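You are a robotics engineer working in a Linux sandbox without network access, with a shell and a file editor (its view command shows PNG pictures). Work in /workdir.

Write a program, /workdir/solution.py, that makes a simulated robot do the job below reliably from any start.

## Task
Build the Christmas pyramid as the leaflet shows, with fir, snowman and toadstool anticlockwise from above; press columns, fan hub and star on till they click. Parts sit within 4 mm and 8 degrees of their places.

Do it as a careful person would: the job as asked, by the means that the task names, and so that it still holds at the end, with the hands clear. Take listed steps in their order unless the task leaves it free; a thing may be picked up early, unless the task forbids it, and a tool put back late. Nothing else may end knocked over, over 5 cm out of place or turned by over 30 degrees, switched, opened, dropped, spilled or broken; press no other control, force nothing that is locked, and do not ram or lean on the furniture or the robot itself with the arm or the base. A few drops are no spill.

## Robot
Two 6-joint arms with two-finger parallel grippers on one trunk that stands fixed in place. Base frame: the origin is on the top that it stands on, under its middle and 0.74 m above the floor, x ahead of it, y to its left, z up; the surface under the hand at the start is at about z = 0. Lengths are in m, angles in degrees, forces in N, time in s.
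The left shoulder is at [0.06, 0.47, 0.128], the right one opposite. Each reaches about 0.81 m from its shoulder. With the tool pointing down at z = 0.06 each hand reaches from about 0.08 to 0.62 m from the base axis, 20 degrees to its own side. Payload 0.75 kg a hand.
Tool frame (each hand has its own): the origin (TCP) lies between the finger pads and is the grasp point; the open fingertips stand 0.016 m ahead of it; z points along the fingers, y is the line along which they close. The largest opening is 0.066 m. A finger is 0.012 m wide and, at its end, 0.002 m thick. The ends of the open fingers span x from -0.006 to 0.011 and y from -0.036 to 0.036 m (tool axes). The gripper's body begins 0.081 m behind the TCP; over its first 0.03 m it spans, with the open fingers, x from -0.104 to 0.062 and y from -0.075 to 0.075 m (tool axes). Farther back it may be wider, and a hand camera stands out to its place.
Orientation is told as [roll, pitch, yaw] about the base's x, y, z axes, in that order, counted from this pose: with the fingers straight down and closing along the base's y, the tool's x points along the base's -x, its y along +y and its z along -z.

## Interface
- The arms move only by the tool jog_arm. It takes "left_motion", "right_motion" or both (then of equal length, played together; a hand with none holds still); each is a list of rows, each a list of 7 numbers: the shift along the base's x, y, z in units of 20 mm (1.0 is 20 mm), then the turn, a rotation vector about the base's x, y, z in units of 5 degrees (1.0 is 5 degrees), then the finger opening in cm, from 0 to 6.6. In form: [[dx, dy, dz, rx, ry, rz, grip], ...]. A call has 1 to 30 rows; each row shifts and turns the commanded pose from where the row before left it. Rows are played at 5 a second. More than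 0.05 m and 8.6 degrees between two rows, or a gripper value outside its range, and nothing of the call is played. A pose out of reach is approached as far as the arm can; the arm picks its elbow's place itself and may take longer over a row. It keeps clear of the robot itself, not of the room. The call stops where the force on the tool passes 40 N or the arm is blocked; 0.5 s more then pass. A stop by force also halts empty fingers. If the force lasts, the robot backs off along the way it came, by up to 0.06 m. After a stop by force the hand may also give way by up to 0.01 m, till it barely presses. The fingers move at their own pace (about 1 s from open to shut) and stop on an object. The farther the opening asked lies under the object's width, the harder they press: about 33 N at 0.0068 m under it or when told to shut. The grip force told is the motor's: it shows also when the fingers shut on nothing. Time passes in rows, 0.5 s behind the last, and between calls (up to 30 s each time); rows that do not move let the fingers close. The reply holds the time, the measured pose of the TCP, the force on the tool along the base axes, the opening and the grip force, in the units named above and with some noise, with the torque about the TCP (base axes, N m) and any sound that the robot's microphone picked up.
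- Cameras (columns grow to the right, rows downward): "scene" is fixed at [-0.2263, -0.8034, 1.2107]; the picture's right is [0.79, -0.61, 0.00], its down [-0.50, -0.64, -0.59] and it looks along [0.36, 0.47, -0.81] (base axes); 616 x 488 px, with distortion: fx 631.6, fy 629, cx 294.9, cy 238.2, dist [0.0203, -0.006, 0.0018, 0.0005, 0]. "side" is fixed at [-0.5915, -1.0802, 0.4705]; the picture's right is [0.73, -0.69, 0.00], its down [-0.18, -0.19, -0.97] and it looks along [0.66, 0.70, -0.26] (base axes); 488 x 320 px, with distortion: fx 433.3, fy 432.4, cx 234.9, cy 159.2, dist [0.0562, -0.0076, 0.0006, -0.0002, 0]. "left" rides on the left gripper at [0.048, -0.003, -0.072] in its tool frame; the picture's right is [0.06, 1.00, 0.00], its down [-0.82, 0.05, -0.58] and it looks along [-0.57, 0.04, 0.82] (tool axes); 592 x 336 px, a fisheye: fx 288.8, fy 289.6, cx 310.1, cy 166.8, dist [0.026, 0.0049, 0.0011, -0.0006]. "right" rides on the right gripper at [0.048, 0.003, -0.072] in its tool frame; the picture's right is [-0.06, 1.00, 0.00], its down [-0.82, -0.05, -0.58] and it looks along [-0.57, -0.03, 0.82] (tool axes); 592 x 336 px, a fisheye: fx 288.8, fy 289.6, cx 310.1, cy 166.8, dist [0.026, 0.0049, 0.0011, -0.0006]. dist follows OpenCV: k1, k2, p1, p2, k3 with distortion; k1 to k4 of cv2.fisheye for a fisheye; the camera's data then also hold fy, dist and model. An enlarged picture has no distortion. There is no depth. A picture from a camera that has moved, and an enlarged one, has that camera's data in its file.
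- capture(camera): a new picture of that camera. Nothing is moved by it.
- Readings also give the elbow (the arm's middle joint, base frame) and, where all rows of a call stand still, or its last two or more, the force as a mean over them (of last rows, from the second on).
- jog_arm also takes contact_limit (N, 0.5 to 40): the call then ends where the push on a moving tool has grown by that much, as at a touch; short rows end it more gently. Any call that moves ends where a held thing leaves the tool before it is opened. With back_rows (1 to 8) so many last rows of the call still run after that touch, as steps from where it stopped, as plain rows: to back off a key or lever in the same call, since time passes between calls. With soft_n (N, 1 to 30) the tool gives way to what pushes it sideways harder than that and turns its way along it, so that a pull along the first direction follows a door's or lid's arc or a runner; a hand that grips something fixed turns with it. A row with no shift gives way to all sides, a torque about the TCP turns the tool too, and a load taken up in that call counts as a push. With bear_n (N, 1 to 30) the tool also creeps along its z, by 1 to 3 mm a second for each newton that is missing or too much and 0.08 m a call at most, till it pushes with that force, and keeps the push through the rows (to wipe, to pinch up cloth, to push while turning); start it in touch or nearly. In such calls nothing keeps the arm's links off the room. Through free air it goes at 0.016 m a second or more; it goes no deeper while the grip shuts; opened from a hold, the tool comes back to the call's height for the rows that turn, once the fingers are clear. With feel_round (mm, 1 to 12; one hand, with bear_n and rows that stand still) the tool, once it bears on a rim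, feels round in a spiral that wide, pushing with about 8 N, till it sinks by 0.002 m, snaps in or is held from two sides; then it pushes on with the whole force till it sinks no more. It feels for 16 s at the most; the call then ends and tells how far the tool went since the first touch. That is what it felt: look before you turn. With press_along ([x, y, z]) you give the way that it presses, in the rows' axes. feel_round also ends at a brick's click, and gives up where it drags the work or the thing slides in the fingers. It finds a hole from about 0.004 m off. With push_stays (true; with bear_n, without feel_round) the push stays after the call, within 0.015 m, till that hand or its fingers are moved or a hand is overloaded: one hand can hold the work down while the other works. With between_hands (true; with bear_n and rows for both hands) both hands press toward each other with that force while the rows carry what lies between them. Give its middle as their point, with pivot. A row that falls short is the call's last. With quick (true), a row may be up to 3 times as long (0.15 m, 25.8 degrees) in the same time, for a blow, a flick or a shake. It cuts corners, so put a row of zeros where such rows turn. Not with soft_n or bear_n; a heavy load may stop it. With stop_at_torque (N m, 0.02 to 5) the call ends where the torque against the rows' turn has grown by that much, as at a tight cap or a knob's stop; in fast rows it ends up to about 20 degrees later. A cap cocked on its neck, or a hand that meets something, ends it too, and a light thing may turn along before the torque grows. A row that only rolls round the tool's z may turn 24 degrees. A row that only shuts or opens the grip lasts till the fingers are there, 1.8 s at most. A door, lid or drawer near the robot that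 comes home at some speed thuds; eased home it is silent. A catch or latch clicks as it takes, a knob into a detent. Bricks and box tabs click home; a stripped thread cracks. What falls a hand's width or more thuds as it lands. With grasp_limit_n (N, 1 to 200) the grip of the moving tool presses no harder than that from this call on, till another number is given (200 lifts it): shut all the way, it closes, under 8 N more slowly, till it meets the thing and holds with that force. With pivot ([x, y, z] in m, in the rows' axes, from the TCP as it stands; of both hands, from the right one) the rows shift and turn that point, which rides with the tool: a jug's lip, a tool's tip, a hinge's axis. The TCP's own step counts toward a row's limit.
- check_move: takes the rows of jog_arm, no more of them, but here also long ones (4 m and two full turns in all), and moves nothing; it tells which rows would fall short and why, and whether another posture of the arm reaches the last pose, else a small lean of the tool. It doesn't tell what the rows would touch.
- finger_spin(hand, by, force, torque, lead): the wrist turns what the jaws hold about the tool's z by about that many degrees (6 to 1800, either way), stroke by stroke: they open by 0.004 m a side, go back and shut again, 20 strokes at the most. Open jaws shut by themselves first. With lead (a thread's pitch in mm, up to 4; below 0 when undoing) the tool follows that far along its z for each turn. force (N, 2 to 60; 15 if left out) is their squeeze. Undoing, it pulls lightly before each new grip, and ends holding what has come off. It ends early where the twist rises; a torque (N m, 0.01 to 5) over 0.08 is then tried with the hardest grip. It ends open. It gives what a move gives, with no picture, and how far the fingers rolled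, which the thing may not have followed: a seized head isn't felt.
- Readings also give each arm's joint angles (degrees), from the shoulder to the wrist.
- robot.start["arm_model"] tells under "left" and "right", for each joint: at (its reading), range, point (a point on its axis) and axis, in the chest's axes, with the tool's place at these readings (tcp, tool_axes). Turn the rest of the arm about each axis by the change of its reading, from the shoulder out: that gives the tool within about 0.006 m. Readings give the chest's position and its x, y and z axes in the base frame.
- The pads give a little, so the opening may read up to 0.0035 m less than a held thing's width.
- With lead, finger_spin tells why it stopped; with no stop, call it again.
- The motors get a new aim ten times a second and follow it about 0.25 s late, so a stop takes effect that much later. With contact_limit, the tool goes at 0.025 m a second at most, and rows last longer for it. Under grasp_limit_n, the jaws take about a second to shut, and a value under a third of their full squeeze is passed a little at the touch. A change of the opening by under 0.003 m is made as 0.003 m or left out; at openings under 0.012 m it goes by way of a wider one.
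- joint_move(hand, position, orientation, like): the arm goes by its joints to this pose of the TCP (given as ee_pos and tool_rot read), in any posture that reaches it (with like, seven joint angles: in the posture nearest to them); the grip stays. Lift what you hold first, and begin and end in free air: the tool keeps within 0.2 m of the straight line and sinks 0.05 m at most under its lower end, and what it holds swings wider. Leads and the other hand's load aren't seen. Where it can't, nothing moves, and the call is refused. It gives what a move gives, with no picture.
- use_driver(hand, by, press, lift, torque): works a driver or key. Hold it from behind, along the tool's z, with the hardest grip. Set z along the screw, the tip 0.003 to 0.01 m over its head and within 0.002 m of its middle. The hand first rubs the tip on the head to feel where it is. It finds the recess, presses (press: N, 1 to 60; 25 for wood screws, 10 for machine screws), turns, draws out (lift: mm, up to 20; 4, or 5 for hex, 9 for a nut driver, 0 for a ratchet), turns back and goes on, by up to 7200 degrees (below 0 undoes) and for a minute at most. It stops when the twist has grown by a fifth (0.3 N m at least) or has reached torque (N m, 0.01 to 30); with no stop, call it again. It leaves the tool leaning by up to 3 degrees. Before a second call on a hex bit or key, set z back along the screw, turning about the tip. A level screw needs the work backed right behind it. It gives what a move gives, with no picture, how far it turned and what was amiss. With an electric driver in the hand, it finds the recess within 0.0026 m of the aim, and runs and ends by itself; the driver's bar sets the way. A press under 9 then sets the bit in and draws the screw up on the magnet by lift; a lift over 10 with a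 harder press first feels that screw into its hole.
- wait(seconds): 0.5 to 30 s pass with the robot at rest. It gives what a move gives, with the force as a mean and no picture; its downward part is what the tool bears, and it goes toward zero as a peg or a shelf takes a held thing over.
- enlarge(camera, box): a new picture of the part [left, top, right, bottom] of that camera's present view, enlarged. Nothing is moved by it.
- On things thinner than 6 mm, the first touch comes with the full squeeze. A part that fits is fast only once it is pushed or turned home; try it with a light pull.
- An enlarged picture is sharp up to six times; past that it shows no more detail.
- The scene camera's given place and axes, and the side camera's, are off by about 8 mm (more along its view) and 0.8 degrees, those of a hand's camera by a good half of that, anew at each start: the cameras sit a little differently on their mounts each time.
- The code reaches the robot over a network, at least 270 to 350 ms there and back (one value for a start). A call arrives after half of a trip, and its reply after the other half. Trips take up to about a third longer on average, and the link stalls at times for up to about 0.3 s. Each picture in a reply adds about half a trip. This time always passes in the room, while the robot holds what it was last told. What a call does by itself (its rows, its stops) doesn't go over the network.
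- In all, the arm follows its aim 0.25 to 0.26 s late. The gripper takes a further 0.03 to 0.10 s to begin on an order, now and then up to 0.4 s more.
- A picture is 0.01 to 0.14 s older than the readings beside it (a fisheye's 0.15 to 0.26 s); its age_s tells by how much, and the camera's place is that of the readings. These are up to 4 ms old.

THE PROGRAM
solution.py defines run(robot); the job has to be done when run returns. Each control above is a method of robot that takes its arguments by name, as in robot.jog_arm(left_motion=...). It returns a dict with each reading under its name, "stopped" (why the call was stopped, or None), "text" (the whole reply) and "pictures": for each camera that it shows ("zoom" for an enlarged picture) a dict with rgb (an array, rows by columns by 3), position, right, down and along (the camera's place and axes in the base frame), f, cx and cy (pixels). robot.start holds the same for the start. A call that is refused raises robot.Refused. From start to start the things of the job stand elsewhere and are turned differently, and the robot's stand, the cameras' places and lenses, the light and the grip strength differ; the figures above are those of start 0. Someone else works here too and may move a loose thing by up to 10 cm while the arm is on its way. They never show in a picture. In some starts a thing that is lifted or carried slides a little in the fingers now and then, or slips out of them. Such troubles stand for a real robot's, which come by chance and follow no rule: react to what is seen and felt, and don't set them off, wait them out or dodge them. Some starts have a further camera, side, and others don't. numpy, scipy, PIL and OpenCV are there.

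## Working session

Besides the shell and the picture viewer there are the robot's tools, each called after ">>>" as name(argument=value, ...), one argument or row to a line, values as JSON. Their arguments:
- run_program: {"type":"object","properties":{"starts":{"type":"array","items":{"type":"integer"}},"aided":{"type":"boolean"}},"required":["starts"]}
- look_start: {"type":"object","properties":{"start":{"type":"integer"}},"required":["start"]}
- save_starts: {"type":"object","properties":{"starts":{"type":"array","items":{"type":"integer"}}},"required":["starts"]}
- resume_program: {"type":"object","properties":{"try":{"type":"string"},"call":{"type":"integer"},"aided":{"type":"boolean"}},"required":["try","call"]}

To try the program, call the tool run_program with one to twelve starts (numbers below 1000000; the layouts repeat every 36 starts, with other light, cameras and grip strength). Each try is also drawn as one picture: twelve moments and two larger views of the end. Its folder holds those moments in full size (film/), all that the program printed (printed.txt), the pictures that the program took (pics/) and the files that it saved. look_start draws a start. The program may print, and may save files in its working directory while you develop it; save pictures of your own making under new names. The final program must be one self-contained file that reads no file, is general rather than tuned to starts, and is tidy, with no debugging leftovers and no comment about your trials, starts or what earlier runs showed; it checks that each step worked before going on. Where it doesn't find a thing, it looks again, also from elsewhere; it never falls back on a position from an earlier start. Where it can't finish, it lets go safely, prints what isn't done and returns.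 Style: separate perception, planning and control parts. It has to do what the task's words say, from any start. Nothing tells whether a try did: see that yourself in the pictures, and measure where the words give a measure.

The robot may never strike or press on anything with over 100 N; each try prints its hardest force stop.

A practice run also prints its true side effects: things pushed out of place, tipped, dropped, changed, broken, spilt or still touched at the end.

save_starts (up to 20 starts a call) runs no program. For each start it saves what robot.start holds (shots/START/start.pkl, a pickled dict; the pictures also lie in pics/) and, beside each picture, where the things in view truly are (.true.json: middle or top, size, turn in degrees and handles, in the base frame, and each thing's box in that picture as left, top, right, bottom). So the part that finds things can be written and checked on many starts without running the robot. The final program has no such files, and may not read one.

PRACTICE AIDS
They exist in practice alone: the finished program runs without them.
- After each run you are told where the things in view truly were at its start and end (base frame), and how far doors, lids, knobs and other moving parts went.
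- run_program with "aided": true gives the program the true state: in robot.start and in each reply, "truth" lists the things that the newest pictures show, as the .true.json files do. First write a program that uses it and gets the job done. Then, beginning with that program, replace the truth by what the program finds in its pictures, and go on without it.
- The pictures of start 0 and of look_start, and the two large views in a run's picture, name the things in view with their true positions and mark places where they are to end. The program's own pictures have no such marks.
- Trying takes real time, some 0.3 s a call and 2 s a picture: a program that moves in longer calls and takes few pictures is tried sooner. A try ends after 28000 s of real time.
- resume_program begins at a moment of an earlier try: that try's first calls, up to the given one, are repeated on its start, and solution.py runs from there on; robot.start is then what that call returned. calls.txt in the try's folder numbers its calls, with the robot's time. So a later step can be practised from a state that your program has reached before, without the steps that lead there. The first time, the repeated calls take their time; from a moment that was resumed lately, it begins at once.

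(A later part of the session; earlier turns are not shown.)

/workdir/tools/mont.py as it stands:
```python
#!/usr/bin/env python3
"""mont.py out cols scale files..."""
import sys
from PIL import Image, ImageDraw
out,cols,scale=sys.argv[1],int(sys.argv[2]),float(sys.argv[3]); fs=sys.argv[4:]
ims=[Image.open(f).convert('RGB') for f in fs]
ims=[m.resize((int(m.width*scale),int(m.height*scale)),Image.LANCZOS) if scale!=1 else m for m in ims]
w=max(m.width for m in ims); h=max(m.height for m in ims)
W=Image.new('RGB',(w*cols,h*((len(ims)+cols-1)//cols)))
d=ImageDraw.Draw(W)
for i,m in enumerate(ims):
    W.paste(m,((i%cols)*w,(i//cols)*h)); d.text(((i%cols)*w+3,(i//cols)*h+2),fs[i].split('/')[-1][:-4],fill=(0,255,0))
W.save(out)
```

```bash
cd /workdir; cat runs/003*/printed.txt; ls runs/003*/pics | head -20; head -5 runs/003*/calls.txt
```

```text
/workdir/runs/003_start0 ['.link', 'solution.py', 'printed.txt', 'pics'] True 2
1 [0. 0. 0. 0. 0. 0.] t 0.9 [0.3765, -0.4099, 0.2685] [-0.2, 1.1, -0.4] [1.2, 1.1, 0.0] 0.066 None [] 0.4
time_s: 0.9
left_ee_pos: [0.3958, 0.4693, 0.2623]
left_tool_rot: [0.0, 1.1, -0.3]
left_ft_force: [1.0, -0.5, 0.9]
left_mean force: [1.44, -0.43, 0.66]
left_moment: [0.04, 0.07, 0.01]
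left_finger_gap: 0.066
left_finger_force: 0.0
left_joint angles: [0.2, -3.5, 0.0, 87.6, 0.0, 97.0, -0.2]
left_elbow: [0.1009, 0.4699, 0.4309]
right_ee_pos: [0.3765, -0.4099, 0.2685]
right_tool_rot: [-0.2, 1.1, -0.4]
right_ft_force: [1.2, 1.1, 0.0]
right_mean force: [0.57, 0.4, 0.2]
right_moment: [-0.06, -0.04, -0.07]
right_finger_gap: 0.066
right_finger_force: 0.1
right_joint angles: [10.8, -5.9, 0.0, 89.1, 0.0, 98.0, 11.1]
right_elbow: [0.088, -0.4647, 0.433]
right joints allow a turn about the tool's z of: [160.0, -180.0]
chest position: [0.0, 0.0001, 0.1279]
chest axes: [[1.0, 0.0, 0.0], [0.0, 1.0, 0.0], [0.0, 0.0, 1.0]]
3 [0. 0. 0. 0. 0. 0.] t 2.3 [0.3765, -0.4099, 0.2685] [-0.2, 1.1, -0.4] [0.8, 0.7, 0.2] 0.066 None [] 0.9
3 [-60.   0.   0.   0.   0.   0.] t 3.8 [0.3199, -0.4108, 0.27] [-0.2, 0.8, -0.5] [5.6, 0.6, 3.3] 0.066 None [] 1.5
3 [-60.   0.   0.   0.   0.   0.] t 5.2 [0.2588, -0.4131, 0.2718] [-0.2, 0.5, -0.5] [4.5, -0.6, 3.9] 0.066 None [] 2.0
3 [ 0. 60.  0.  0.  0.  0.] t 6.6 [0.2543, -0.354, 0.2674] [-0.7, 1.0, -0.4] [-3.7, -2.8, -4.7] 0.066 None [] 3.1
3 [ 0. 60.  0.  0.  0.  0.] t 8.0 [0.2553, -0.2935, 0.2687] [-0.9, 0.9, -0.4] [-2.9, -4.5, -4.2] 0.066 None [] 3.7
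3 [0. 0. 0. 0. 0. 0.] t 9.4 [0.2556, -0.2932, 0.2689] [-0.9, 0.9, -0.5] [-3.6, -3.1, -3.6] 0.066 None [] 4.2
1 [1. 0. 0. 0. 0. 0.] t 10.5 [0.2561, -0.2926, 0.2689] [-0.9, 0.9, -0.5] [-3.8, -3.6, -4.6] 0.066 None [] 4.6
1 [1. 0. 0. 0. 0. 0.] t 11.5 [0.2569, -0.2923, 0.2691] [-0.9, 0.9, -0.5] [-3.1, -3.4, -3.5] 0.066 None [] 5.3
1 [1. 0. 0. 0. 0. 0.] t 12.5 [0.2576, -0.2915, 0.2684] [-0.9, 0.9, -0.5] [-3.3, -2.9, -3.7] 0.066 None [] 5.7
1 [1. 0. 0. 0. 0. 0.] t 13.5 [0.2578, -0.2913, 0.2684] [-0.9, 0.8, -0.4] [-4.2, -3.0, -4.4] 0.066 None [] 6.1
1 [1. 0. 0. 0. 0. 0.] t 14.6 [0.2585, -0.2915, 0.2686] [-0.9, 0.8, -0.3] [-4.9, -2.3, -4.3] 0.066 None [] 6.5
1 [1. 0. 0. 0. 0. 0.] t 15.6 [0.2599, -0.2908, 0.2687] [-0.9, 0.9, -0.3] [-5.6, -2.4, -4.5] 0.066 None [] 6.9
1 [1. 0. 0. 0. 0. 0.] t 16.6 [0.2605, -0.2908, 0.2687] [-0.9, 0.9, -0.3] [-5.5, -2.7, -4.7] 0.066 None [] 7.7
1 [-1.  0.  0.  0.  0.  0.] t 17.7 [0.2609, -0.2906, 0.2688] [-0.8, 0.8, -0.3] [-2.8, -0.1, -1.8] 0.066 None [] 8.1
1 [-1.  0.  0.  0.  0.  0.] t 18.7 [0.2609, -0.2906, 0.2689] [-0.8, 0.8, -0.3] [-1.1, 0.7, -0.5] 0.066 None [] 8.5
1 [-1.  0.  0.  0.  0.  0.] t 19.7 [0.261, -0.2905, 0.2689] [-0.8, 0.8, -0.3] [0.7, 0.0, -0.1] 0.066 None [] 8.9
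1 [-1.  0.  0.  0.  0.  0.] t 20.8 [0.261, -0.2905, 0.2689] [-0.8, 0.7, -0.3] [2.8, 2.4, 1.8] 0.066 None [] 9.3
1 [-1.  0.  0.  0.  0.  0.] t 21.9 [0.26, -0.29, 0.2687] [-0.9, 0.8, -0.5] [4.0, 1.4, 1.0] 0.066 None [] 10.2
1 [-1.  0.  0.  0.  0.  0.] t 22.9 [0.2599, -0.29, 0.2687] [-0.9, 0.8, -0.5] [3.6, 2.1, 1.0] 0.066 None [] 10.6
1 [-1.  0.  0.  0.  0.  0.] t 24.0 [0.2594, -0.2893, 0.2688] [-0.9, 0.8, -0.5] [3.5, 2.2, 0.6] 0.066 None [] 11.1
1 [0. 1. 0. 0. 0. 0.] t 25.1 [0.2593, -0.2893, 0.2688] [-0.9, 0.8, -0.5] [3.6, 2.1, 1.0] 0.066 None [] 11.5
1 [0. 1. 0. 0. 0. 0.] t 26.1 [0.2583, -0.2885, 0.2689] [-0.9, 0.8, -0.5] [2.0, -0.2, -0.2] 0.066 None [] 11.8
1 [0. 1. 0. 0. 0. 0.] t 27.1 [0.2581, -0.2883, 0.269] [-0.9, 0.8, -0.5] [0.2, -1.5, -1.7] 0.066 None [] 12.7
1 [0. 1. 0. 0. 0. 0.] t 28.1 [0.2579, -0.2881, 0.269] [-0.9, 0.8, -0.5] [0.2, -1.0, -2.2] 0.066 None [] 13.1
1 [0. 1. 0. 0. 0. 0.] t 29.2 [0.2571, -0.2872, 0.2691] [-0.9, 0.7, -0.5] [1.1, 0.1, 0.8] 0.066 None [] 13.5
1 [0. 1. 0. 0. 0. 0.] t 30.2 [0.2567, -0.2868, 0.2691] [-0.9, 0.7, -0.5] [-0.5, -2.0, -0.9] 0.066 None [] 14.0
1 [0. 1. 0. 0. 0. 0.] t 31.2 [0.2561, -0.2859, 0.2692] [-0.9, 0.7, -0.5] [-1.8, -2.6, -2.6] 0.066 None [] 14.4
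1 [ 0. -1.  0.  0.  0.  0.] t 32.2 [0.2561, -0.2858, 0.2693] [-0.8, 0.7, -0.5] [-1.6, -1.5, -1.8] 0.066 None [] 15.3
1 [ 0. -1.  0.  0.  0.  0.] t 33.2 [0.256, -0.2858, 0.2693] [-0.8, 0.7, -0.5] [-1.8, -0.5, -1.9] 0.066 None [] 15.7
1 [ 0. -1.  0.  0.  0.  0.] t 34.3 [0.256, -0.2857, 0.2694] [-0.8, 0.7, -0.4] [0.7, 1.6, 0.1] 0.066 None [] 16.1
1 [ 0. -1.  0.  0.  0.  0.] t 35.3 [0.256, -0.2858, 0.2694] [-0.8, 0.7, -0.4] [1.3, 2.0, 0.5] 0.066 None [] 16.5
1 [ 0. -1.  0.  0.  0.  0.] t 36.3 [0.2562, -0.286, 0.2694] [-0.8, 0.7, -0.2] [2.1, 3.4, 2.3] 0.066 None [] 16.9
1 [ 0. -1.  0.  0.  0.  0.] t 37.4 [0.2564, -0.2863, 0.2694] [-0.8, 0.7, -0.2] [2.2, 2.9, 1.9] 0.066 None [] 17.6
1 [ 0. -1.  0.  0.  0.  0.] t 38.4 [0.2569, -0.2871, 0.2692] [-0.8, 0.7, -0.2] [3.6, 5.2, 3.6] 0.066 None [] 18.0
1 [0. 0. 1. 0. 0. 0.] t 39.4 [0.2573, -0.288, 0.2693] [-0.9, 0.8, -0.3] [3.2, 3.3, 1.6] 0.066 None [] 18.4
1 [0. 0. 1. 0. 0. 0.] t 40.4 [0.2573, -0.2887, 0.2693] [-1.0, 0.9, -0.3] [1.0, 3.0, -0.3] 0.066 None [] 18.8
1 [0. 0. 1. 0. 0. 0.] t 41.4 [0.2569, -0.2892, 0.2694] [-1.1, 1.0, -0.3] [1.0, 1.5, -2.3] 0.066 None [] 19.2
1 [0. 0. 1. 0. 0. 0.] t 42.5 [0.2563, -0.2896, 0.2695] [-1.2, 1.1, -0.3] [-1.5, -0.4, -3.9] 0.066 None [] 20.0
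1 [0. 0. 1. 0. 0. 0.] t 43.5 [0.2564, -0.2896, 0.2698] [-1.2, 1.1, -0.3] [-1.7, -1.0, -3.4] 0.066 None [] 20.4
1 [0. 0. 1. 0. 0. 0.] t 44.5 [0.2563, -0.2897, 0.2715] [-1.2, 1.1, -0.3] [-1.8, -0.3, -4.7] 0.066 None [] 20.8
1 [0. 0. 1. 0. 0. 0.] t 45.7 [0.256, -0.2901, 0.2728] [-1.2, 1.1, -0.3] [-1.7, -0.8, -3.9] 0.066 None [] 21.2
1 [ 0.  0. -1.  0.  0.  0.] t 46.8 [0.2561, -0.2901, 0.273] [-1.2, 1.0, -0.3] [0.2, 0.8, -1.2] 0.066 None [] 21.7
1 [ 0.  0. -1.  0.  0.  0.] t 47.8 [0.2561, -0.2901, 0.2731] [-1.1, 1.0, -0.3] [0.8, 1.0, -1.4] 0.066 None [] 22.4
1 [ 0.  0. -1.  0.  0.  0.] t 48.9 [0.2568, -0.2896, 0.2732] [-1.0, 0.9, -0.3] [0.7, 1.7, 0.6] 0.066 None [] 22.8
1 [ 0.  0. -1.  0.  0.  0.] t 49.9 [0.258, -0.2888, 0.2731] [-0.8, 0.6, -0.3] [3.5, 4.4, 3.7] 0.066 None [] 23.2
1 [ 0.  0. -1.  0.  0.  0.] t 50.9 [0.2577, -0.2887, 0.2721] [-0.8, 0.6, -0.3] [3.2, 3.1, 4.5] 0.066 None [] 23.8
1 [ 0.  0. -1.  0.  0.  0.] t 51.9 [0.2577, -0.2886, 0.271] [-0.8, 0.6, -0.3] [3.4, 4.3, 3.7] 0.066 None [] 24.2
1 [ 0.  0. -1.  0.  0.  0.] t 53.0 [0.2575, -0.2891, 0.2692] [-0.9, 0.7, -0.3] [4.4, 5.2, 3.4] 0.066 None [] 24.9
1 [0. 0. 0. 1. 0. 0.] t 54.0 [0.2571, -0.2881, 0.2697] [-0.1, 0.9, -0.2] [4.3, 4.7, 3.4] 0.066 None [] 25.3
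1 [0. 0. 0. 1. 0. 0.] t 55.0 [0.257, -0.2881, 0.2694] [1.0, 0.8, -0.1] [3.2, 4.4, 3.6] 0.066 None [] 25.7
1 [0. 0. 0. 1. 0. 0.] t 56.2 [0.2563, -0.2877, 0.2696] [2.1, 0.7, -0.4] [2.2, 4.2, 1.9] 0.066 None [] 26.2
1 [0. 0. 0. 1. 0. 0.] t 57.5 [0.2565, -0.2882, 0.2694] [2.9, 0.9, -0.1] [3.5, 4.3, 4.3] 0.066 None [] 26.7
1 [ 0.  0.  0. -1.  0.  0.] t 58.5 [0.2564, -0.2907, 0.2692] [2.4, 0.9, -0.4] [-0.6, -1.7, -1.3] 0.066 None [] 27.5
1 [ 0.  0.  0. -1.  0.  0.] t 59.6 [0.2559, -0.2921, 0.269] [1.4, 0.5, -0.6] [-1.7, -2.7, -2.9] 0.066 None [] 28.0
1 [ 0.  0.  0. -1.  0.  0.] t 60.6 [0.2555, -0.2923, 0.2683] [0.4, 0.9, -0.7] [-3.6, -3.4, -4.3] 0.066 None [] 28.3
1 [ 0.  0.  0. -1.  0.  0.] t 61.6 [0.2557, -0.2931, 0.2683] [-0.9, 0.9, -0.4] [-3.4, -4.3, -3.8] 0.066 None [] 28.7
1 [0. 0. 0. 0. 1. 0.] t 62.6 [0.2551, -0.2922, 0.2683] [-1.0, 1.6, -0.3] [-4.0, -3.8, -4.2] 0.066 None [] 29.1
1 [0. 0. 0. 0. 1. 0.] t 63.7 [0.2535, -0.291, 0.2683] [-1.0, 2.7, -0.2] [-4.3, -1.7, -3.5] 0.066 None [] 29.8
1 [0. 0. 0. 0. 1. 0.] t 64.8 [0.2532, -0.2909, 0.2685] [-1.2, 3.6, -0.1] [-5.0, -2.7, -4.3] 0.066 None [] 30.2
1 [0. 0. 0. 0. 1. 0.] t 65.8 [0.2537, -0.2914, 0.2687] [-0.9, 4.8, -0.5] [-4.9, -3.3, -3.9] 0.066 None [] 30.7
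1 [ 0.  0.  0.  0. -1.  0.] t 66.8 [0.256, -0.2917, 0.2688] [-1.1, 4.2, -0.6] [-1.2, -1.7, -2.3] 0.066 None [] 31.1
1 [ 0.  0.  0.  0. -1.  0.] t 67.9 [0.2578, -0.2907, 0.269] [-1.0, 3.1, -0.7] [3.6, 2.5, 2.5] 0.066 None [] 31.5
1 [ 0.  0.  0.  0. -1.  0.] t 69.0 [0.2587, -0.29, 0.2693] [-0.7, 2.0, -0.4] [6.0, 4.1, 3.3] 0.066 None [] 32.3
1 [ 0.  0.  0.  0. -1.  0.] t 70.0 [0.2592, -0.2903, 0.2695] [-0.9, 1.2, -0.5] [5.2, 3.2, 3.3] 0.066 None [] 32.7
1 [0. 0. 0. 0. 0. 1.] t 71.0 [0.259, -0.2902, 0.2698] [-0.7, 0.7, -0.2] [6.0, 4.2, 4.6] 0.066 None [] 33.1
1 [0. 0. 0. 0. 0. 1.] t 72.0 [0.2589, -0.2902, 0.2697] [-0.7, 0.7, 1.0] [3.5, 3.7, 3.7] 0.066 None [] 33.5
1 [0. 0. 0. 0. 0. 1.] t 73.1 [0.2587, -0.2903, 0.2695] [-0.7, 0.8, 2.2] [2.6, 2.6, 1.2] 0.066 None [] 33.9
1 [0. 0. 0. 0. 0. 1.] t 74.1 [0.2586, -0.2903, 0.2695] [-0.7, 0.8, 3.1] [2.2, 1.9, 1.2] 0.066 None [] 34.7
1 [ 0.  0.  0.  0.  0. -1.] t 75.2 [0.2585, -0.2903, 0.2694] [-0.7, 0.8, 3.0] [3.6, 2.2, 2.0] 0.066 None [] 35.1
1 [ 0.  0.  0.  0.  0. -1.] t 76.2 [0.2583, -0.2903, 0.2694] [-0.7, 0.8, 1.6] [4.0, 1.8, 1.3] 0.066 None [] 35.5
1 [ 0.  0.  0.  0.  0. -1.] t 77.2 [0.2577, -0.2897, 0.2693] [-0.8, 0.8, 0.9] [3.2, 2.9, 2.5] 0.066 None [] 35.9
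1 [ 0.  0.  0.  0.  0. -1.] t 78.2 [0.258, -0.2901, 0.2692] [-0.9, 0.7, -0.2] [3.6, 1.7, 3.1] 0.066 None [] 36.3
taken 37.68385171890259
2.80 times; it has an f, cx and cy of its own 38.76780366897583
time_s: 81.0
left_ee_pos: [0.3955, 0.4697, 0.2622]
left_tool_rot: [-0.1, 1.1, -0.2]
left_ft_force: [-0.7, 0.0, 0.3]
left_mean force: [0.03, -0.04, -0.11]
left_moment: [-0.01, 0.0, 0.03]
left_finger_gap: 0.066
left_finger_force: 0.1
left_joint angles: [0.0, -3.5, 0.0, 87.6, 0.1, 97.0, -0.2]
left_elbow: [0.1009, 0.4699, 0.4309]
right_ee_pos: [0.2576, -0.29, 0.2691]
right_tool_rot: [-0.9, 0.8, -0.2]
right_ft_force: [2.4, 2.1, 1.4]
right_mean force: [3.02, 2.16, 1.28]
right_moment: [-0.02, -0.09, 0.05]
right_finger_gap: 0.066
right_finger_force: 0.0
right_joint angles: [42.4, -16.2, 0.0, 99.3, -0.1, 98.1, 42.5]
right_elbow: [0.0401, -0.488, 0.433]
chest position: [0.0, 0.0001, 0.1279]
chest axes: [[1.0, 0.0, 0.0], [0.0, 1.0, 0.0], [0.0, 0.0, 1.0]] 39.414467573165894
{'stopped': None, 'text': 'right hand would fall short: row 1 (row 1: joint 5 at its end (1 is at the shoulder); short by 0.132 m and 0.0 degrees; no clear posture reaches the last pose from here)', 'right hand would fall short': 'row 1 (row 1: joint 5 at its end (1 is at the shoulder); short by 0.132 m and 0.0 degrees; no clear posture reaches the last pose from here)', 'pictures': {}} 39.61116671562195
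{'stopped': None, 'text': 'every row is in reach', 'every row is in reach': '', 'pictures': {}} 39.76458811759949
{'stopped': None, 'text': 'right hand would fall short: row 1, 2 (row 1: joint 5 at its end (1 is at the shoulder); short by 0.001 m and 48.0 degrees; no clear posture reaches the last pose from here; it does with the tool turned by [21.0, 0.0, 21.0] degrees about the base axes)', 'right hand would fall short': 'row 1, 2 (row 1: joint 5 at its end (1 is at the shoulder); short by 0.001 m and 48.0 degrees; no clear posture reaches the last pose from here; it does with the tool turned by [21.0, 0.0, 21.0] degrees about the base axes)', 'pictures': {}} 40.02574825286865
000_left.json
000_left.png
000_right.json
000_right.png
000_scene.json
000_scene.png
000_side.json
000_side.png
089_right.json
089_right.png
090_zoom.json
090_zoom.png
1 0.9 s jog_arm
2 2.3 s jog_arm
3 3.8 s jog_arm
4 5.2 s jog_arm
5 6.6 s jog_arm
```

```bash
mkdir -p /workdir/dev; cd /workdir/dev; cat > base0.py <<'E'
"""exploration helpers"""
import numpy as np, cv2, pickle, json
from scipy.spatial.transform import Rotation as Rot
R0=np.diag([-1.,1,-1])
def rv(v): return Rot.from_rotvec(v).as_matrix()
def logR(R): return Rot.from_matrix(R).as_rotvec()
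def Rz(a): return rv([0,0,a])
def Ry(a): return rv([0,a,0])
def Rx(a): return rv([a,0,0])
D=np.pi/180
def rpy2R(r): return Rot.from_euler('xyz',r,degrees=True).as_matrix()@R0
def R2rpy(R): return Rot.from_matrix(R@R0).as_euler('xyz',degrees=True)
def T(R=np.eye(3),p=(0,0,0)):
    M=np.eye(4); M[:3,:3]=R; M[:3,3]=p; return M
def inv(M): return T(M[:3,:3].T,-M[:3,:3].T@M[:3,3])
def unit(v): v=np.asarray(v,float); return v/np.linalg.norm(v)
def tool(r,h): return T(rpy2R(r[h+'_tool_rot']),r[h+'_ee_pos'])
def campose(p):
    R=np.c_[p['right'],p['down'],p['along']]; u,_,v=np.linalg.svd(R); return T(u@v,p['position'])
def project(p,X):
    X=np.atleast_2d(X); z=np.maximum(X[:,2],1e-6); x=X[:,0]/z; y=X[:,1]/z
    m=p.get('model'); d=p.get('dist')
    if m=='fisheye':
        r=np.hypot(X[:,0],X[:,1])+1e-12; t=np.arctan2(r,X[:,2]); t2=t*t
        s=t*(1+t2*(d[0]+t2*(d[1]+t2*(d[2]+t2*d[3]))))/r; x=X[:,0]*s; y=X[:,1]*s
    elif m=='radial':
        r2=x*x+y*y; s=1+r2*(d[0]+r2*(d[1]+r2*d[4]))
        x,y=x*s+2*d[2]*x*y+d[3]*(r2+2*x*x), y*s+d[2]*(r2+2*y*y)+2*d[3]*x*y
    return np.c_[p['f']*x+p['cx'],p.get('fy',p['f'])*y+p['cy']]
def rays(p,uv):
    uv=np.atleast_2d(uv).astype(float); x=(uv[:,0]-p['cx'])/p['f']; y=(uv[:,1]-p['cy'])/p.get('fy',p['f'])
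    m=p.get('model'); d=p.get('dist')
    if m=='fisheye':
        td=np.hypot(x,y)+1e-12; t=td.copy()
        for _ in range(8): t2=t*t; t=td/(1+t2*(d[0]+t2*(d[1]+t2*(d[2]+t2*d[3]))))
        return np.c_[x/td*np.sin(t),y/td*np.sin(t),np.cos(t)]
    if m=='radial':
        x0,y0=x.copy(),y.copy()
        for _ in range(8):
            r2=x*x+y*y; s=1+r2*(d[0]+r2*(d[1]+r2*d[4]))
            x,y=(x0-2*d[2]*x*y-d[3]*(r2+2*x*x))/s,(y0-d[2]*(r2+2*y*y)-2*d[3]*x*y)/s
    v=np.c_[x,y,np.ones_like(x)]; return v/np.linalg.norm(v,axis=1)[:,None]
def xf(M,X): return np.asarray(X)@M[:3,:3].T+M[:3,3]
class Arm:
    def __init__(s,robot,h):
        s.rb=robot; s.h=h; s.r=robot.start; s.cmd=tool(s.r,h); s.grip=min(6.6,s.r[h+'_finger_gap']*100)
        if h in s.r['pictures']: s.mount=inv(s.cmd)@campose(s.r['pictures'][h])
    def rows(s,G,step=0.04,ang=7,n=None):
        d=G[:3,3]-s.cmd[:3,3]; w=logR(G[:3,:3]@s.cmd[:3,:3].T)
        n=n or max(1,int(np.ceil(max(np.linalg.norm(d)/step,np.linalg.norm(w)/D/ang))))
        s.cmd=G.copy()
        return [list(d/n/0.02)+list(w/n/D/5)+[s.grip] for _ in range(n)]
    def play(s,rows,**k):
        for i in range(0,len(rows),30):
            s.r=s.rb.jog_arm(**{s.h+'_motion':[[float(x) for x in r] for r in rows[i:i+30]]},**k)
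            if s.r['stopped']: print('STOP',s.r['stopped']); break
        return s.r
    def go(s,*Gs,step=0.04,ang=7,still=1,**k):
        rows=[]
        for G in Gs: rows+=s.rows(G,step,ang)
        return s.play(rows+[[0]*6+[s.grip]]*still,**k)
    def setgrip(s,g,**k): s.grip=g; return s.play([[0]*6+[g]],**k)
    def pose(s): return tool(s.r,s.h)
    def lookpose(s,P,dist,yaw,pitch,roll=0):
        R=Rz(yaw*D)@Ry(pitch*D)@Rx(roll*D)@R0; Rc=R@s.mount[:3,:3]
        c=np.asarray(P)-Rc[:,2]*dist
        return T(R,c-R@s.mount[:3,3])
E
cd /workdir; cat > solution.py <<'E'
import sys; sys.path.insert(0,'/workdir/dev')
from base0 import *
def run(robot):
    R=Arm(robot,'right'); L=Arm(robot,'left')
    log=[]
    def shot(a,P,size,name):
        r=robot.capture(camera=a.h); p=r['pictures'][a.h]
        uv=project(p,xf(inv(campose(p)),[P]))[0]; d=np.linalg.norm(p['position']-P); w=size/d*289/2
        box=[int(max(0,uv[0]-w*1.76)),int(max(0,uv[1]-w)),int(min(592,uv[0]+w*1.76)),int(min(336,uv[1]+w))]
        z=robot.enlarge(camera=a.h,box=box)['pictures']['zoom']
        log.append(dict(name=name,r={k:v for k,v in a.r.items()},full=p,zoom=z))
        print(name,a.r[a.h+'_ee_pos'],a.r[a.h+'_tool_rot'],np.round(a.cmd[:3,3],4),np.round(R2rpy(a.cmd[:3,:3]),1),a.r[a.h+'_joint angles'])
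    def view(a,P,dist,yaw,pitch,size,name):
        G=a.lookpose(P,dist,yaw,pitch); U=G.copy(); U[2,3]=max(0.24,G[2,3]); V=a.cmd.copy(); V[2,3]=max(0.24,V[2,3])
        a.go(V,U,G,still=2); shot(a,np.array(P),size,name)
    view(R,[0.318,-0.042,0.02],0.30,55,10,0.25,'base')
    view(R,[0.318,-0.042,0.02],0.17,55,-20,0.09,'base2')
    view(R,[0.136,-0.144,0.06],0.22,75,-20,0.2,'turn')
    view(R,[0.082,-0.054,0.028],0.14,70,-20,0.09,'fir')
    view(R,[0.164,-0.294,0.026],0.14,60,15,0.09,'snow')
    view(R,[0.2,-0.526,0.021],0.14,-20,15,0.09,'toad')
    view(R,[0.374,-0.258,0.006],0.22,40,20,0.18,'yoke')
    view(R,[0.38,-0.399,0.078],0.2,50,-25,0.16,'col')
    view(R,[0.377,-0.455,0.04],0.17,-10,-15,0.11,'taper')
    view(L,[0.427,0.34,0.03],0.16,-20,10,0.11,'vane_r')
    view(L,[0.267,0.268,0.008],0.16,-40,20,0.11,'vane1')
    view(L,[0.237,0.387,0.008],0.16,-20,15,0.11,'vane2')
    view(L,[0.18,0.16,0.01],0.14,-60,10,0.09,'hub')
    view(L,[0.30,0.135,0.01],0.14,-50,10,0.09,'star')
    pickle.dump(log,open('log.pkl','wb'))
E
```

```text
(no output)
```

>>> run_program(
  starts=[0],
)

```text
start 0: the program crashed; ended at 18 s after 15 calls; force stops 0; side effects: none; picture: runs/004_start0/film.png
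truly, at the start (base frame, m): round pyramid base middle [0.318, -0.042, 0.023], turned -90.0 degrees; spindle turntable middle [0.136, -0.144, 0.068], turned -100.0 degrees; little fir middle [0.082, -0.054, 0.028], turned 179.0 degrees; little snowman middle [0.164, -0.294, 0.026], turned -10.0 degrees; little toadstool middle [0.2, -0.526, 0.021], turned 90.0 degrees; thin taper middle [0.377, -0.455, 0.04], turned -94.0 degrees; thin taper middle [0.432, -0.459, 0.04], turned -94.0 degrees; thin taper middle [0.487, -0.462, 0.04], turned -94.0 degrees; three-armed yoke middle [0.374, -0.258, 0.006], turned -94.0 degrees; fan vane middle [0.237, 0.387, 0.008], turned -71.0 degrees; fan vane middle [0.427, 0.34, 0.03], turned 0.0 degrees; fan vane middle [0.123, 0.239, 0.008], turned 178.0 degrees; fan vane middle [0.429, 0.236, 0.008], turned 69.0 degrees; fan vane middle [0.267, 0.268, 0.008], turned 153.0 degrees; fan vane middle [0.464, 0.425, 0.008], turned 10.0 degrees; turned column middle [0.38, -0.399, 0.078], turned -94.0 degrees
truly, at the end (base frame, m): round pyramid base middle [0.318, -0.042, 0.023], turned -90.0 degrees; spindle turntable middle [0.136, -0.144, 0.068], turned -100.0 degrees; little fir middle [0.082, -0.054, 0.028], turned 179.0 degrees; little snowman middle [0.164, -0.294, 0.026], turned -10.0 degrees; little toadstool middle [0.2, -0.526, 0.021], turned 90.0 degrees; thin taper middle [0.377, -0.455, 0.04], turned -94.0 degrees; thin taper middle [0.432, -0.459, 0.04], turned -94.0 degrees; thin taper middle [0.487, -0.462, 0.04], turned -94.0 degrees; three-armed yoke middle [0.374, -0.258, 0.006], turned -94.0 degrees; fan vane middle [0.237, 0.387, 0.008], turned -71.0 degrees; fan vane middle [0.427, 0.34, 0.03], turned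 0.0 degrees; fan vane middle [0.123, 0.239, 0.008], turned 178.0 degrees; fan vane middle [0.429, 0.236, 0.008], turned 69.0 degrees; fan vane middle [0.267, 0.268, 0.008], turned 153.0 degrees; fan vane middle [0.464, 0.425, 0.008], turned 10.0 degrees; turned column middle [0.38, -0.399, 0.078], turned -94.0 degrees
base [0.2601, -0.113, 0.2148] [0.1, 9.5, 54.6] [ 0.2586 -0.1129  0.2129] [ 0. 10. 55.] [60.2, 16.6, 0.0, 70.9, 1.1, 102.1, 5.7]
base2 [0.2759, -0.0976, 0.0684] [0.0, -20.6, 55.1] [ 0.275  -0.0971  0.0665] [  0. -20.  55.] [60.8, 9.1, 0.0, 113.0, -3.3, 37.5, 8.0]
turn [0.1205, -0.2346, 0.2421] [0.5, -20.3, 72.8] [ 0.1022 -0.2496  0.1351] [  0. -20.  75.] [76.1, -35.5, 0.0, 121.2, -0.7, 74.1, 3.2]
fir [0.119, -0.239, 0.3371] [0.5, -19.9, 72.7] [ 0.064  -0.0956  0.0573] [  0. -20.  70.] [76.3, -32.0, 0.0, 100.3, -0.8, 91.8, 3.3]
Traceback (most recent call last):
  File "solution.py", line 20, in run
    view(R,[0.164,-0.294,0.026],0.14,60,15,0.09,'snow')
    ~~~~^^^^^^^^^^^^^^^^^^^^^^^^^^^^^^^^^^^^^^^^^^^^^^^
  File "solution.py", line 15, in view
    a.go(V,U,G,still=2); shot(a,np.array(P),size,name)
                         ~~~~^^^^^^^^^^^^^^^^^^^^^^^^^
  File "solution.py", line 10, in shot
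    z=robot.enlarge(camera=a.h,box=box)['pictures']['zoom']
      ~~~~~~~~~~~~~^^^^^^^^^^^^^^^^^^^^
Refused: -73 is not a number from 0 to 336
```

```bash
cd /workdir; python3 tools/mont.py /tmp/a.png 3 1 runs/004*/pics/*zoom.png
```

```text
(no output)
```

View /tmp/a.png

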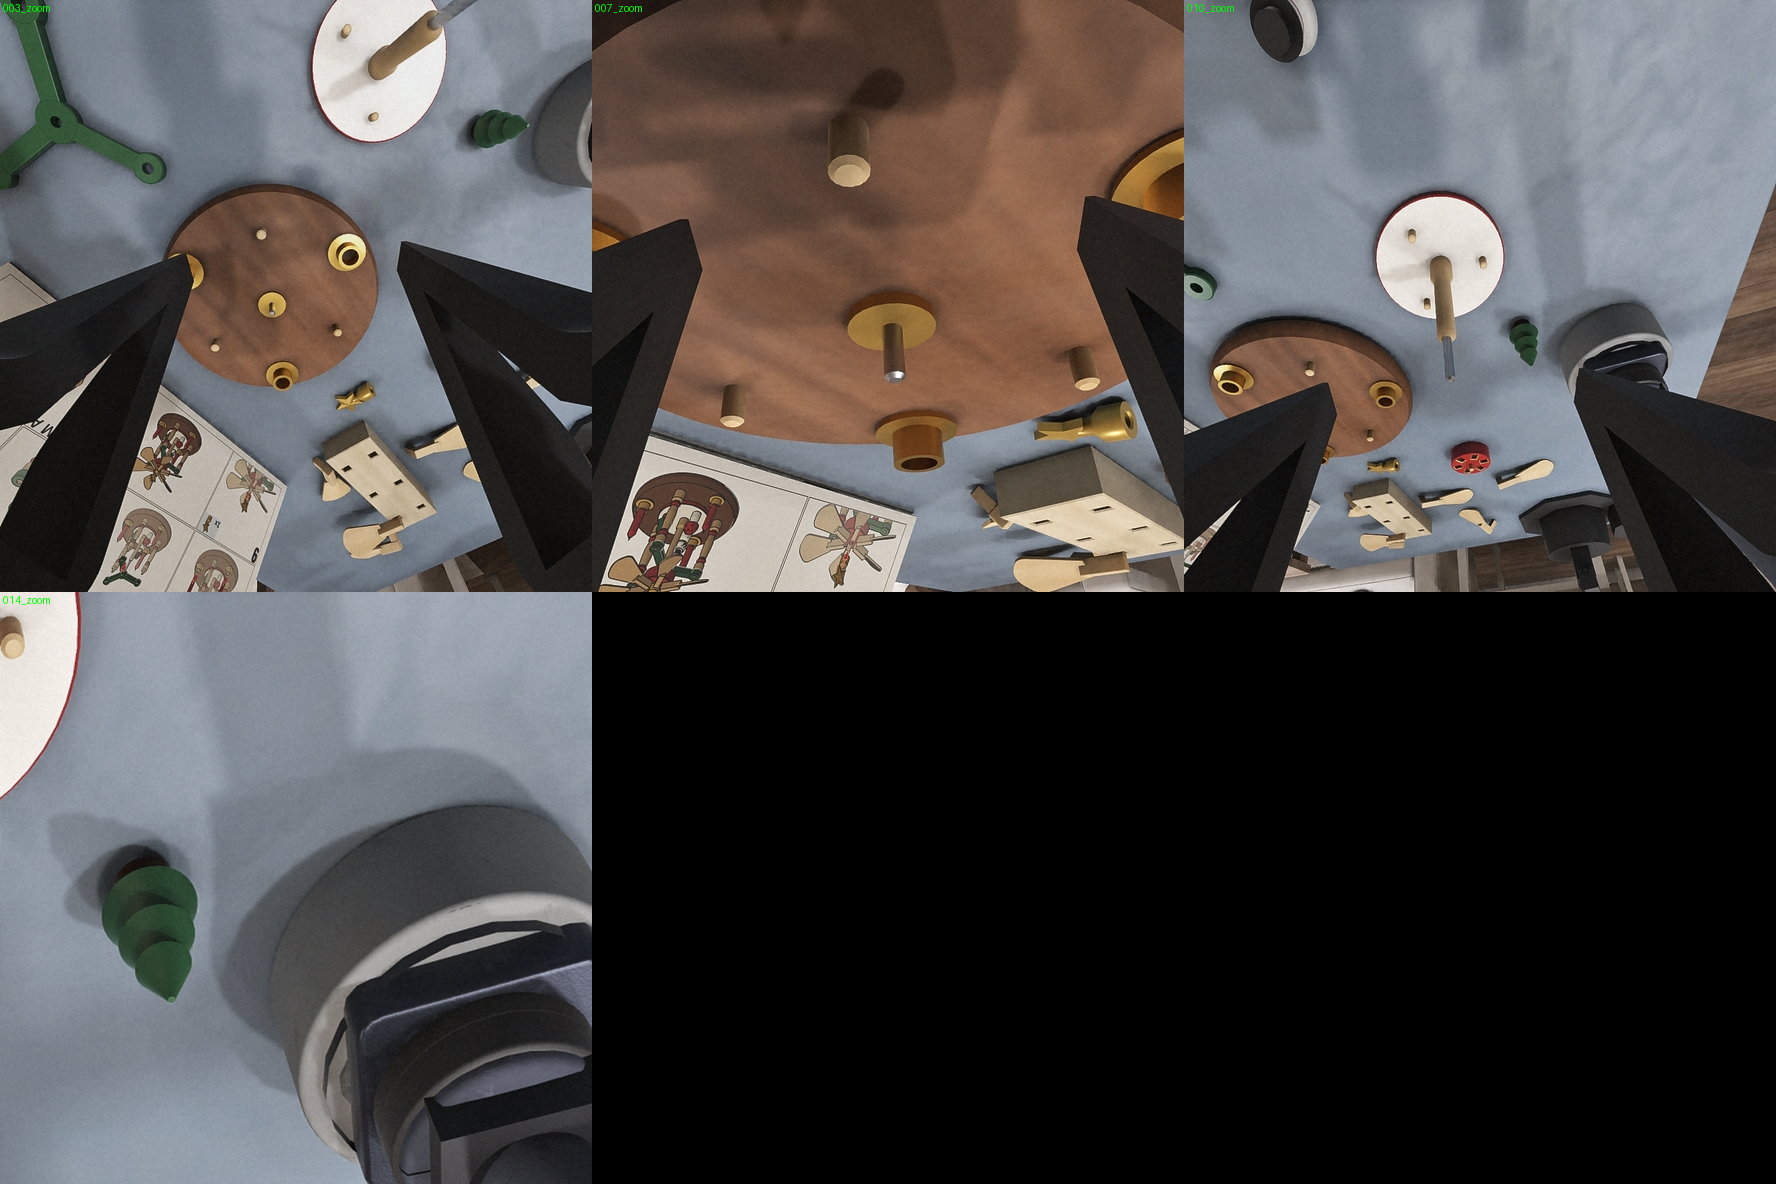

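```bash
cd /workdir; for f in runs/004*/pics/0{02,03,06,07,13,14}*.json; do echo $f; cat $f; echo; done; cat > solution.py <<'E'
import sys; sys.path.insert(0,'/workdir/dev')
from base0 import *
def run(robot):
    R=Arm(robot,'right'); L=Arm(robot,'left')
    log=[]
    def shot(a,P,size,name):
        r=robot.capture(camera=a.h); p=r['pictures'][a.h]
        uv=project(p,xf(inv(campose(p)),[P]))[0]; d=np.linalg.norm(p['position']-P); w=size/d*289/2
        uv=np.clip(uv,[w,w],[592-w,336-w]); box=[int(max(0,uv[0]-w)),int(max(0,uv[1]-w)),int(min(592,uv[0]+w)),int(min(336,uv[1]+w))]
        z=robot.enlarge(camera=a.h,box=box)['pictures']['zoom']
        log.append(dict(name=name,r={k:v for k,v in a.r.items()},full=p,zoom=z,box=box))
        print(name,box,a.r[a.h+'_ee_pos'],a.r[a.h+'_tool_rot'],np.round(a.cmd[:3,3],4),np.round(R2rpy(a.cmd[:3,:3]),1),a.r[a.h+'_joint angles'])
        print([l for l in a.r['text'].split('\n') if not l.startswith(('left_','right_','chest','time'))])
    def view(a,P,dist,yaw,pitch,size,name):
        G=a.lookpose(P,dist,yaw,pitch); U=G.copy(); U[2,3]=max(0.24,G[2,3]); V=a.cmd.copy(); V[2,3]=max(0.24,V[2,3])
        a.go(V,U,G,still=2); shot(a,np.array(P),size,name)
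    view(R,[0.164,-0.294,0.026],0.14,60,20,0.08,'snow')
    view(R,[0.2,-0.526,0.021],0.14,-20,20,0.08,'toad')
    view(R,[0.374,-0.258,0.006],0.22,40,20,0.18,'yoke')
    view(R,[0.38,-0.399,0.078],0.2,50,-15,0.16,'col')
    view(R,[0.377,-0.455,0.04],0.17,-10,-15,0.11,'taper')
    view(L,[0.427,0.34,0.03],0.16,-20,10,0.11,'vane_r')
    view(L,[0.267,0.268,0.008],0.16,-40,20,0.11,'vane1')
    view(L,[0.237,0.387,0.008],0.16,-20,20,0.11,'vane2')
    view(L,[0.18,0.16,0.01],0.14,-60,15,0.08,'hub')
    view(L,[0.30,0.135,0.01],0.14,-50,10,0.08,'star')
    view(R,[0.136,-0.144,0.06],0.22,75,-20,0.2,'turn')
    pickle.dump(log,open('log.pkl','wb'))
E
```

```text
runs/004_start0/pics/002_right.json
{"position": [0.2374, -0.1407, 0.2934], "right": [-0.78, 0.6257, -0.0067], "down": [0.5621, 0.7053, 0.4319], "along": [0.275, 0.3331, -0.9019], "f": 288.8, "cx": 310.1, "cy": 166.8, "fy": 289.6, "dist": [0.026, 0.0049, 0.0011, -0.0006], "model": "fisheye", "age_s": 0.204}
runs/004_start0/pics/003_zoom.json
{"position": [0.2373, -0.1407, 0.2933], "right": [-0.7801, 0.6257, -0.0068], "down": [0.5621, 0.7055, 0.4316], "along": [0.2749, 0.3329, -0.9021], "f": 315.4, "cx": 295.0, "cy": 301.1, "age_s": 0.211}
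runs/004_start0/pics/006_right.json
{"position": [0.2332, -0.1538, 0.1188], "right": [-0.7866, 0.6171, 0.0225], "down": [0.3625, 0.432, 0.8258], "along": [0.4998, 0.6577, -0.5636], "f": 288.8, "cx": 310.1, "cy": 166.8, "fy": 289.6, "dist": [0.026, 0.0049, 0.0011, -0.0006], "model": "fisheye", "age_s": 0.213}
runs/004_start0/pics/007_zoom.json
{"position": [0.2331, -0.1539, 0.1187], "right": [-0.7866, 0.617, 0.0225], "down": [0.3626, 0.4323, 0.8256], "along": [0.4997, 0.6576, -0.5638], "f": 582.4, "cx": 297.2, "cy": 306.8, "age_s": 0.223}
runs/004_start0/pics/013_right.json
{"position": [0.0958, -0.3052, 0.3891], "right": [-0.9373, 0.3474, 0.0293], "down": [0.2223, 0.5307, 0.8179], "along": [0.2687, 0.773, -0.5747], "f": 288.8, "cx": 310.1, "cy": 166.8, "fy": 289.6, "dist": [0.026, 0.0049, 0.0011, -0.0006], "model": "fisheye", "age_s": 0.222}
runs/004_start0/pics/014_zoom.json
{"position": [0.0958, -0.3052, 0.3892], "right": [-0.9373, 0.3474, 0.0293], "down": [0.2222, 0.5305, 0.818], "along": [0.2687, 0.7732, -0.5745], "f": 1429.4, "cx": -45.5, "cy": 910.1, "age_s": 0.229}
```

>>> run_program(
  starts=[0],
)

```text
start 0: the program ran to its end; ended at 57 s after 33 calls; force stops 0; side effects: none; picture: runs/005_start0/film.png
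truly, at the start (base frame, m): round pyramid base middle [0.318, -0.042, 0.023], turned -90.0 degrees; spindle turntable middle [0.136, -0.144, 0.068], turned -100.0 degrees; little fir middle [0.082, -0.054, 0.028], turned 179.0 degrees; little snowman middle [0.164, -0.294, 0.026], turned -10.0 degrees; little toadstool middle [0.2, -0.526, 0.021], turned 90.0 degrees; thin taper middle [0.377, -0.455, 0.04], turned -94.0 degrees; thin taper middle [0.432, -0.459, 0.04], turned -94.0 degrees; thin taper middle [0.487, -0.462, 0.04], turned -94.0 degrees; three-armed yoke middle [0.374, -0.258, 0.006], turned -94.0 degrees; fan vane middle [0.237, 0.387, 0.008], turned -71.0 degrees; fan vane middle [0.427, 0.34, 0.03], turned 0.0 degrees; fan vane middle [0.123, 0.239, 0.008], turned 178.0 degrees; fan vane middle [0.429, 0.236, 0.008], turned 69.0 degrees; fan vane middle [0.267, 0.268, 0.008], turned 153.0 degrees; fan vane middle [0.464, 0.425, 0.008], turned 10.0 degrees; turned column middle [0.38, -0.399, 0.078], turned -94.0 degrees
truly, at the end (base frame, m): round pyramid base middle [0.318, -0.042, 0.023], turned -90.0 degrees; spindle turntable middle [0.136, -0.144, 0.068], turned -100.0 degrees; little fir middle [0.082, -0.054, 0.028], turned 179.0 degrees; little snowman middle [0.164, -0.294, 0.026], turned -10.0 degrees; little toadstool middle [0.2, -0.526, 0.021], turned 90.0 degrees; thin taper middle [0.377, -0.455, 0.04], turned -94.0 degrees; thin taper middle [0.432, -0.459, 0.04], turned -94.0 degrees; thin taper middle [0.487, -0.462, 0.04], turned -94.0 degrees; three-armed yoke middle [0.374, -0.258, 0.006], turned -94.0 degrees; fan vane middle [0.237, 0.387, 0.008], turned -71.0 degrees; fan vane middle [0.427, 0.34, 0.03], turned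 0.0 degrees; fan vane middle [0.123, 0.239, 0.008], turned 178.0 degrees; fan vane middle [0.429, 0.236, 0.008], turned 69.0 degrees; fan vane middle [0.267, 0.268, 0.008], turned 153.0 degrees; fan vane middle [0.464, 0.425, 0.008], turned 10.0 degrees; turned column middle [0.38, -0.399, 0.078], turned -94.0 degrees
38 -0.3064  0.0775] [ 0. 20. 60.] [59.5, -10.9, 0.0, 134.0, 0.2, 76.0, -0.4]
["right joints allow a turn about the tool's z of: [170.0, -170.0]"]
toad [229, 82, 388, 241] [0.1861, -0.5174, 0.0779] [0.2, 19.0, -19.9] [ 0.1861 -0.5181  0.0725] [ -0.  20. -20.] [-20.6, -21.1, 0.0, 143.9, 0.0, 76.3, -0.7]
["right joints allow a turn about the tool's z of: [10.0, -20.0]"]
yoke [194, 47, 426, 280] [0.343, -0.2788, 0.1384] [0.4, 19.1, 39.5] [ 0.3426 -0.2774  0.1347] [ 0. 20. 40.] [34.7, 11.6, 0.0, 94.4, -1.2, 93.1, -4.6]
["right joints allow a turn about the tool's z of: [180.0, -170.0]"]
col [192, 46, 418, 272] [0.3181, -0.4634, 0.1552] [0.7, -15.9, 49.8] [ 0.3196 -0.4637  0.1497] [  0. -15.  50.] [-9.3, -22.8, 0.0, 128.4, 15.1, 67.5, -64.1]
["right joints allow a turn about the tool's z of: [240.0, -110.0]"]
taper [220, 69, 401, 250] [0.3105, -0.4406, 0.0979] [0.2, -15.8, -9.9] [ 0.3132 -0.44    0.0924] [  0. -15. -10.] [11.0, -23.8, 0.0, 140.9, -7.2, 48.3, 24.9]
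["right joints allow a turn about the tool's z of: [150.0, -200.0]"]
vane_r [211, 66, 407, 261] [0.3947, 0.3484, 0.0987] [0.0, 9.2, -19.8] [0.3953 0.3483 0.096 ] [  0.  10. -20.] [19.9, 10.2, 0.0, 102.7, 0.0, 76.3, 0.1]
["left joints allow a turn about the tool's z of: [170.0, -170.0]"]
vane1 [211, 66, 406, 262] [0.2493, 0.2798, 0.0818] [0.3, 19.1, -39.4] [0.2492 0.279  0.0786] [  0.  20. -40.] [44.2, 3.1, 0.0, 117.7, 1.3, 78.2, 4.2]
["left joints allow a turn about the tool's z of: [170.0, -170.0]"]
vane2 [214, 66, 407, 259] [0.216, 0.3901, 0.0843] [0.3, 19.2, -19.3] [0.2165 0.3912 0.0786] [ -0.  20. -20.] [25.2, -13.6, 0.0, 136.0, 1.7, 76.8, 5.1]
["left joints allow a turn about the tool's z of: [180.0, -170.0]"]
hub [227, 85, 387, 244] [0.168, 0.178, 0.0651] [0.3, 14.3, -59.3] [0.168  0.1761 0.0598] [  0.  15. -60.] [68.4, 8.8, 0.0, 112.8, 2.1, 72.7, 8.2]
["left joints allow a turn about the tool's z of: [180.0, -160.0]"]
star [228, 83, 391, 246] [0.2824, 0.1525, 0.0602] [0.3, 9.2, -49.8] [0.2826 0.1521 0.0579] [ -0.  10. -50.] [54.7, 18.6, 0.0, 98.3, 0.6, 72.3, 4.7]
["left joints allow a turn about the tool's z of: [180.0, -170.0]"]
turn [240, 0, 433, 193] [0.1169, -0.2661, 0.2382] [0.3, -19.5, 68.8] [ 0.1022 -0.2496  0.1351] [  0. -20.  75.] [76.6, -41.2, 0.0, 124.8, -2.3, 77.1, 7.8]
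["right hand out of reach, approached as far as the arm can: row 17 (row 17: the arm would meet the robot's body; short by 0.018 m and 6.0 degrees)", "right joints allow a turn about the tool's z of: [160.0, -40.0]"]
```

```bash
cd /workdir; python3 tools/mont.py /tmp/a.png 4 0.8 runs/005*/pics/*zoom.png
```

```text
(no output)
```

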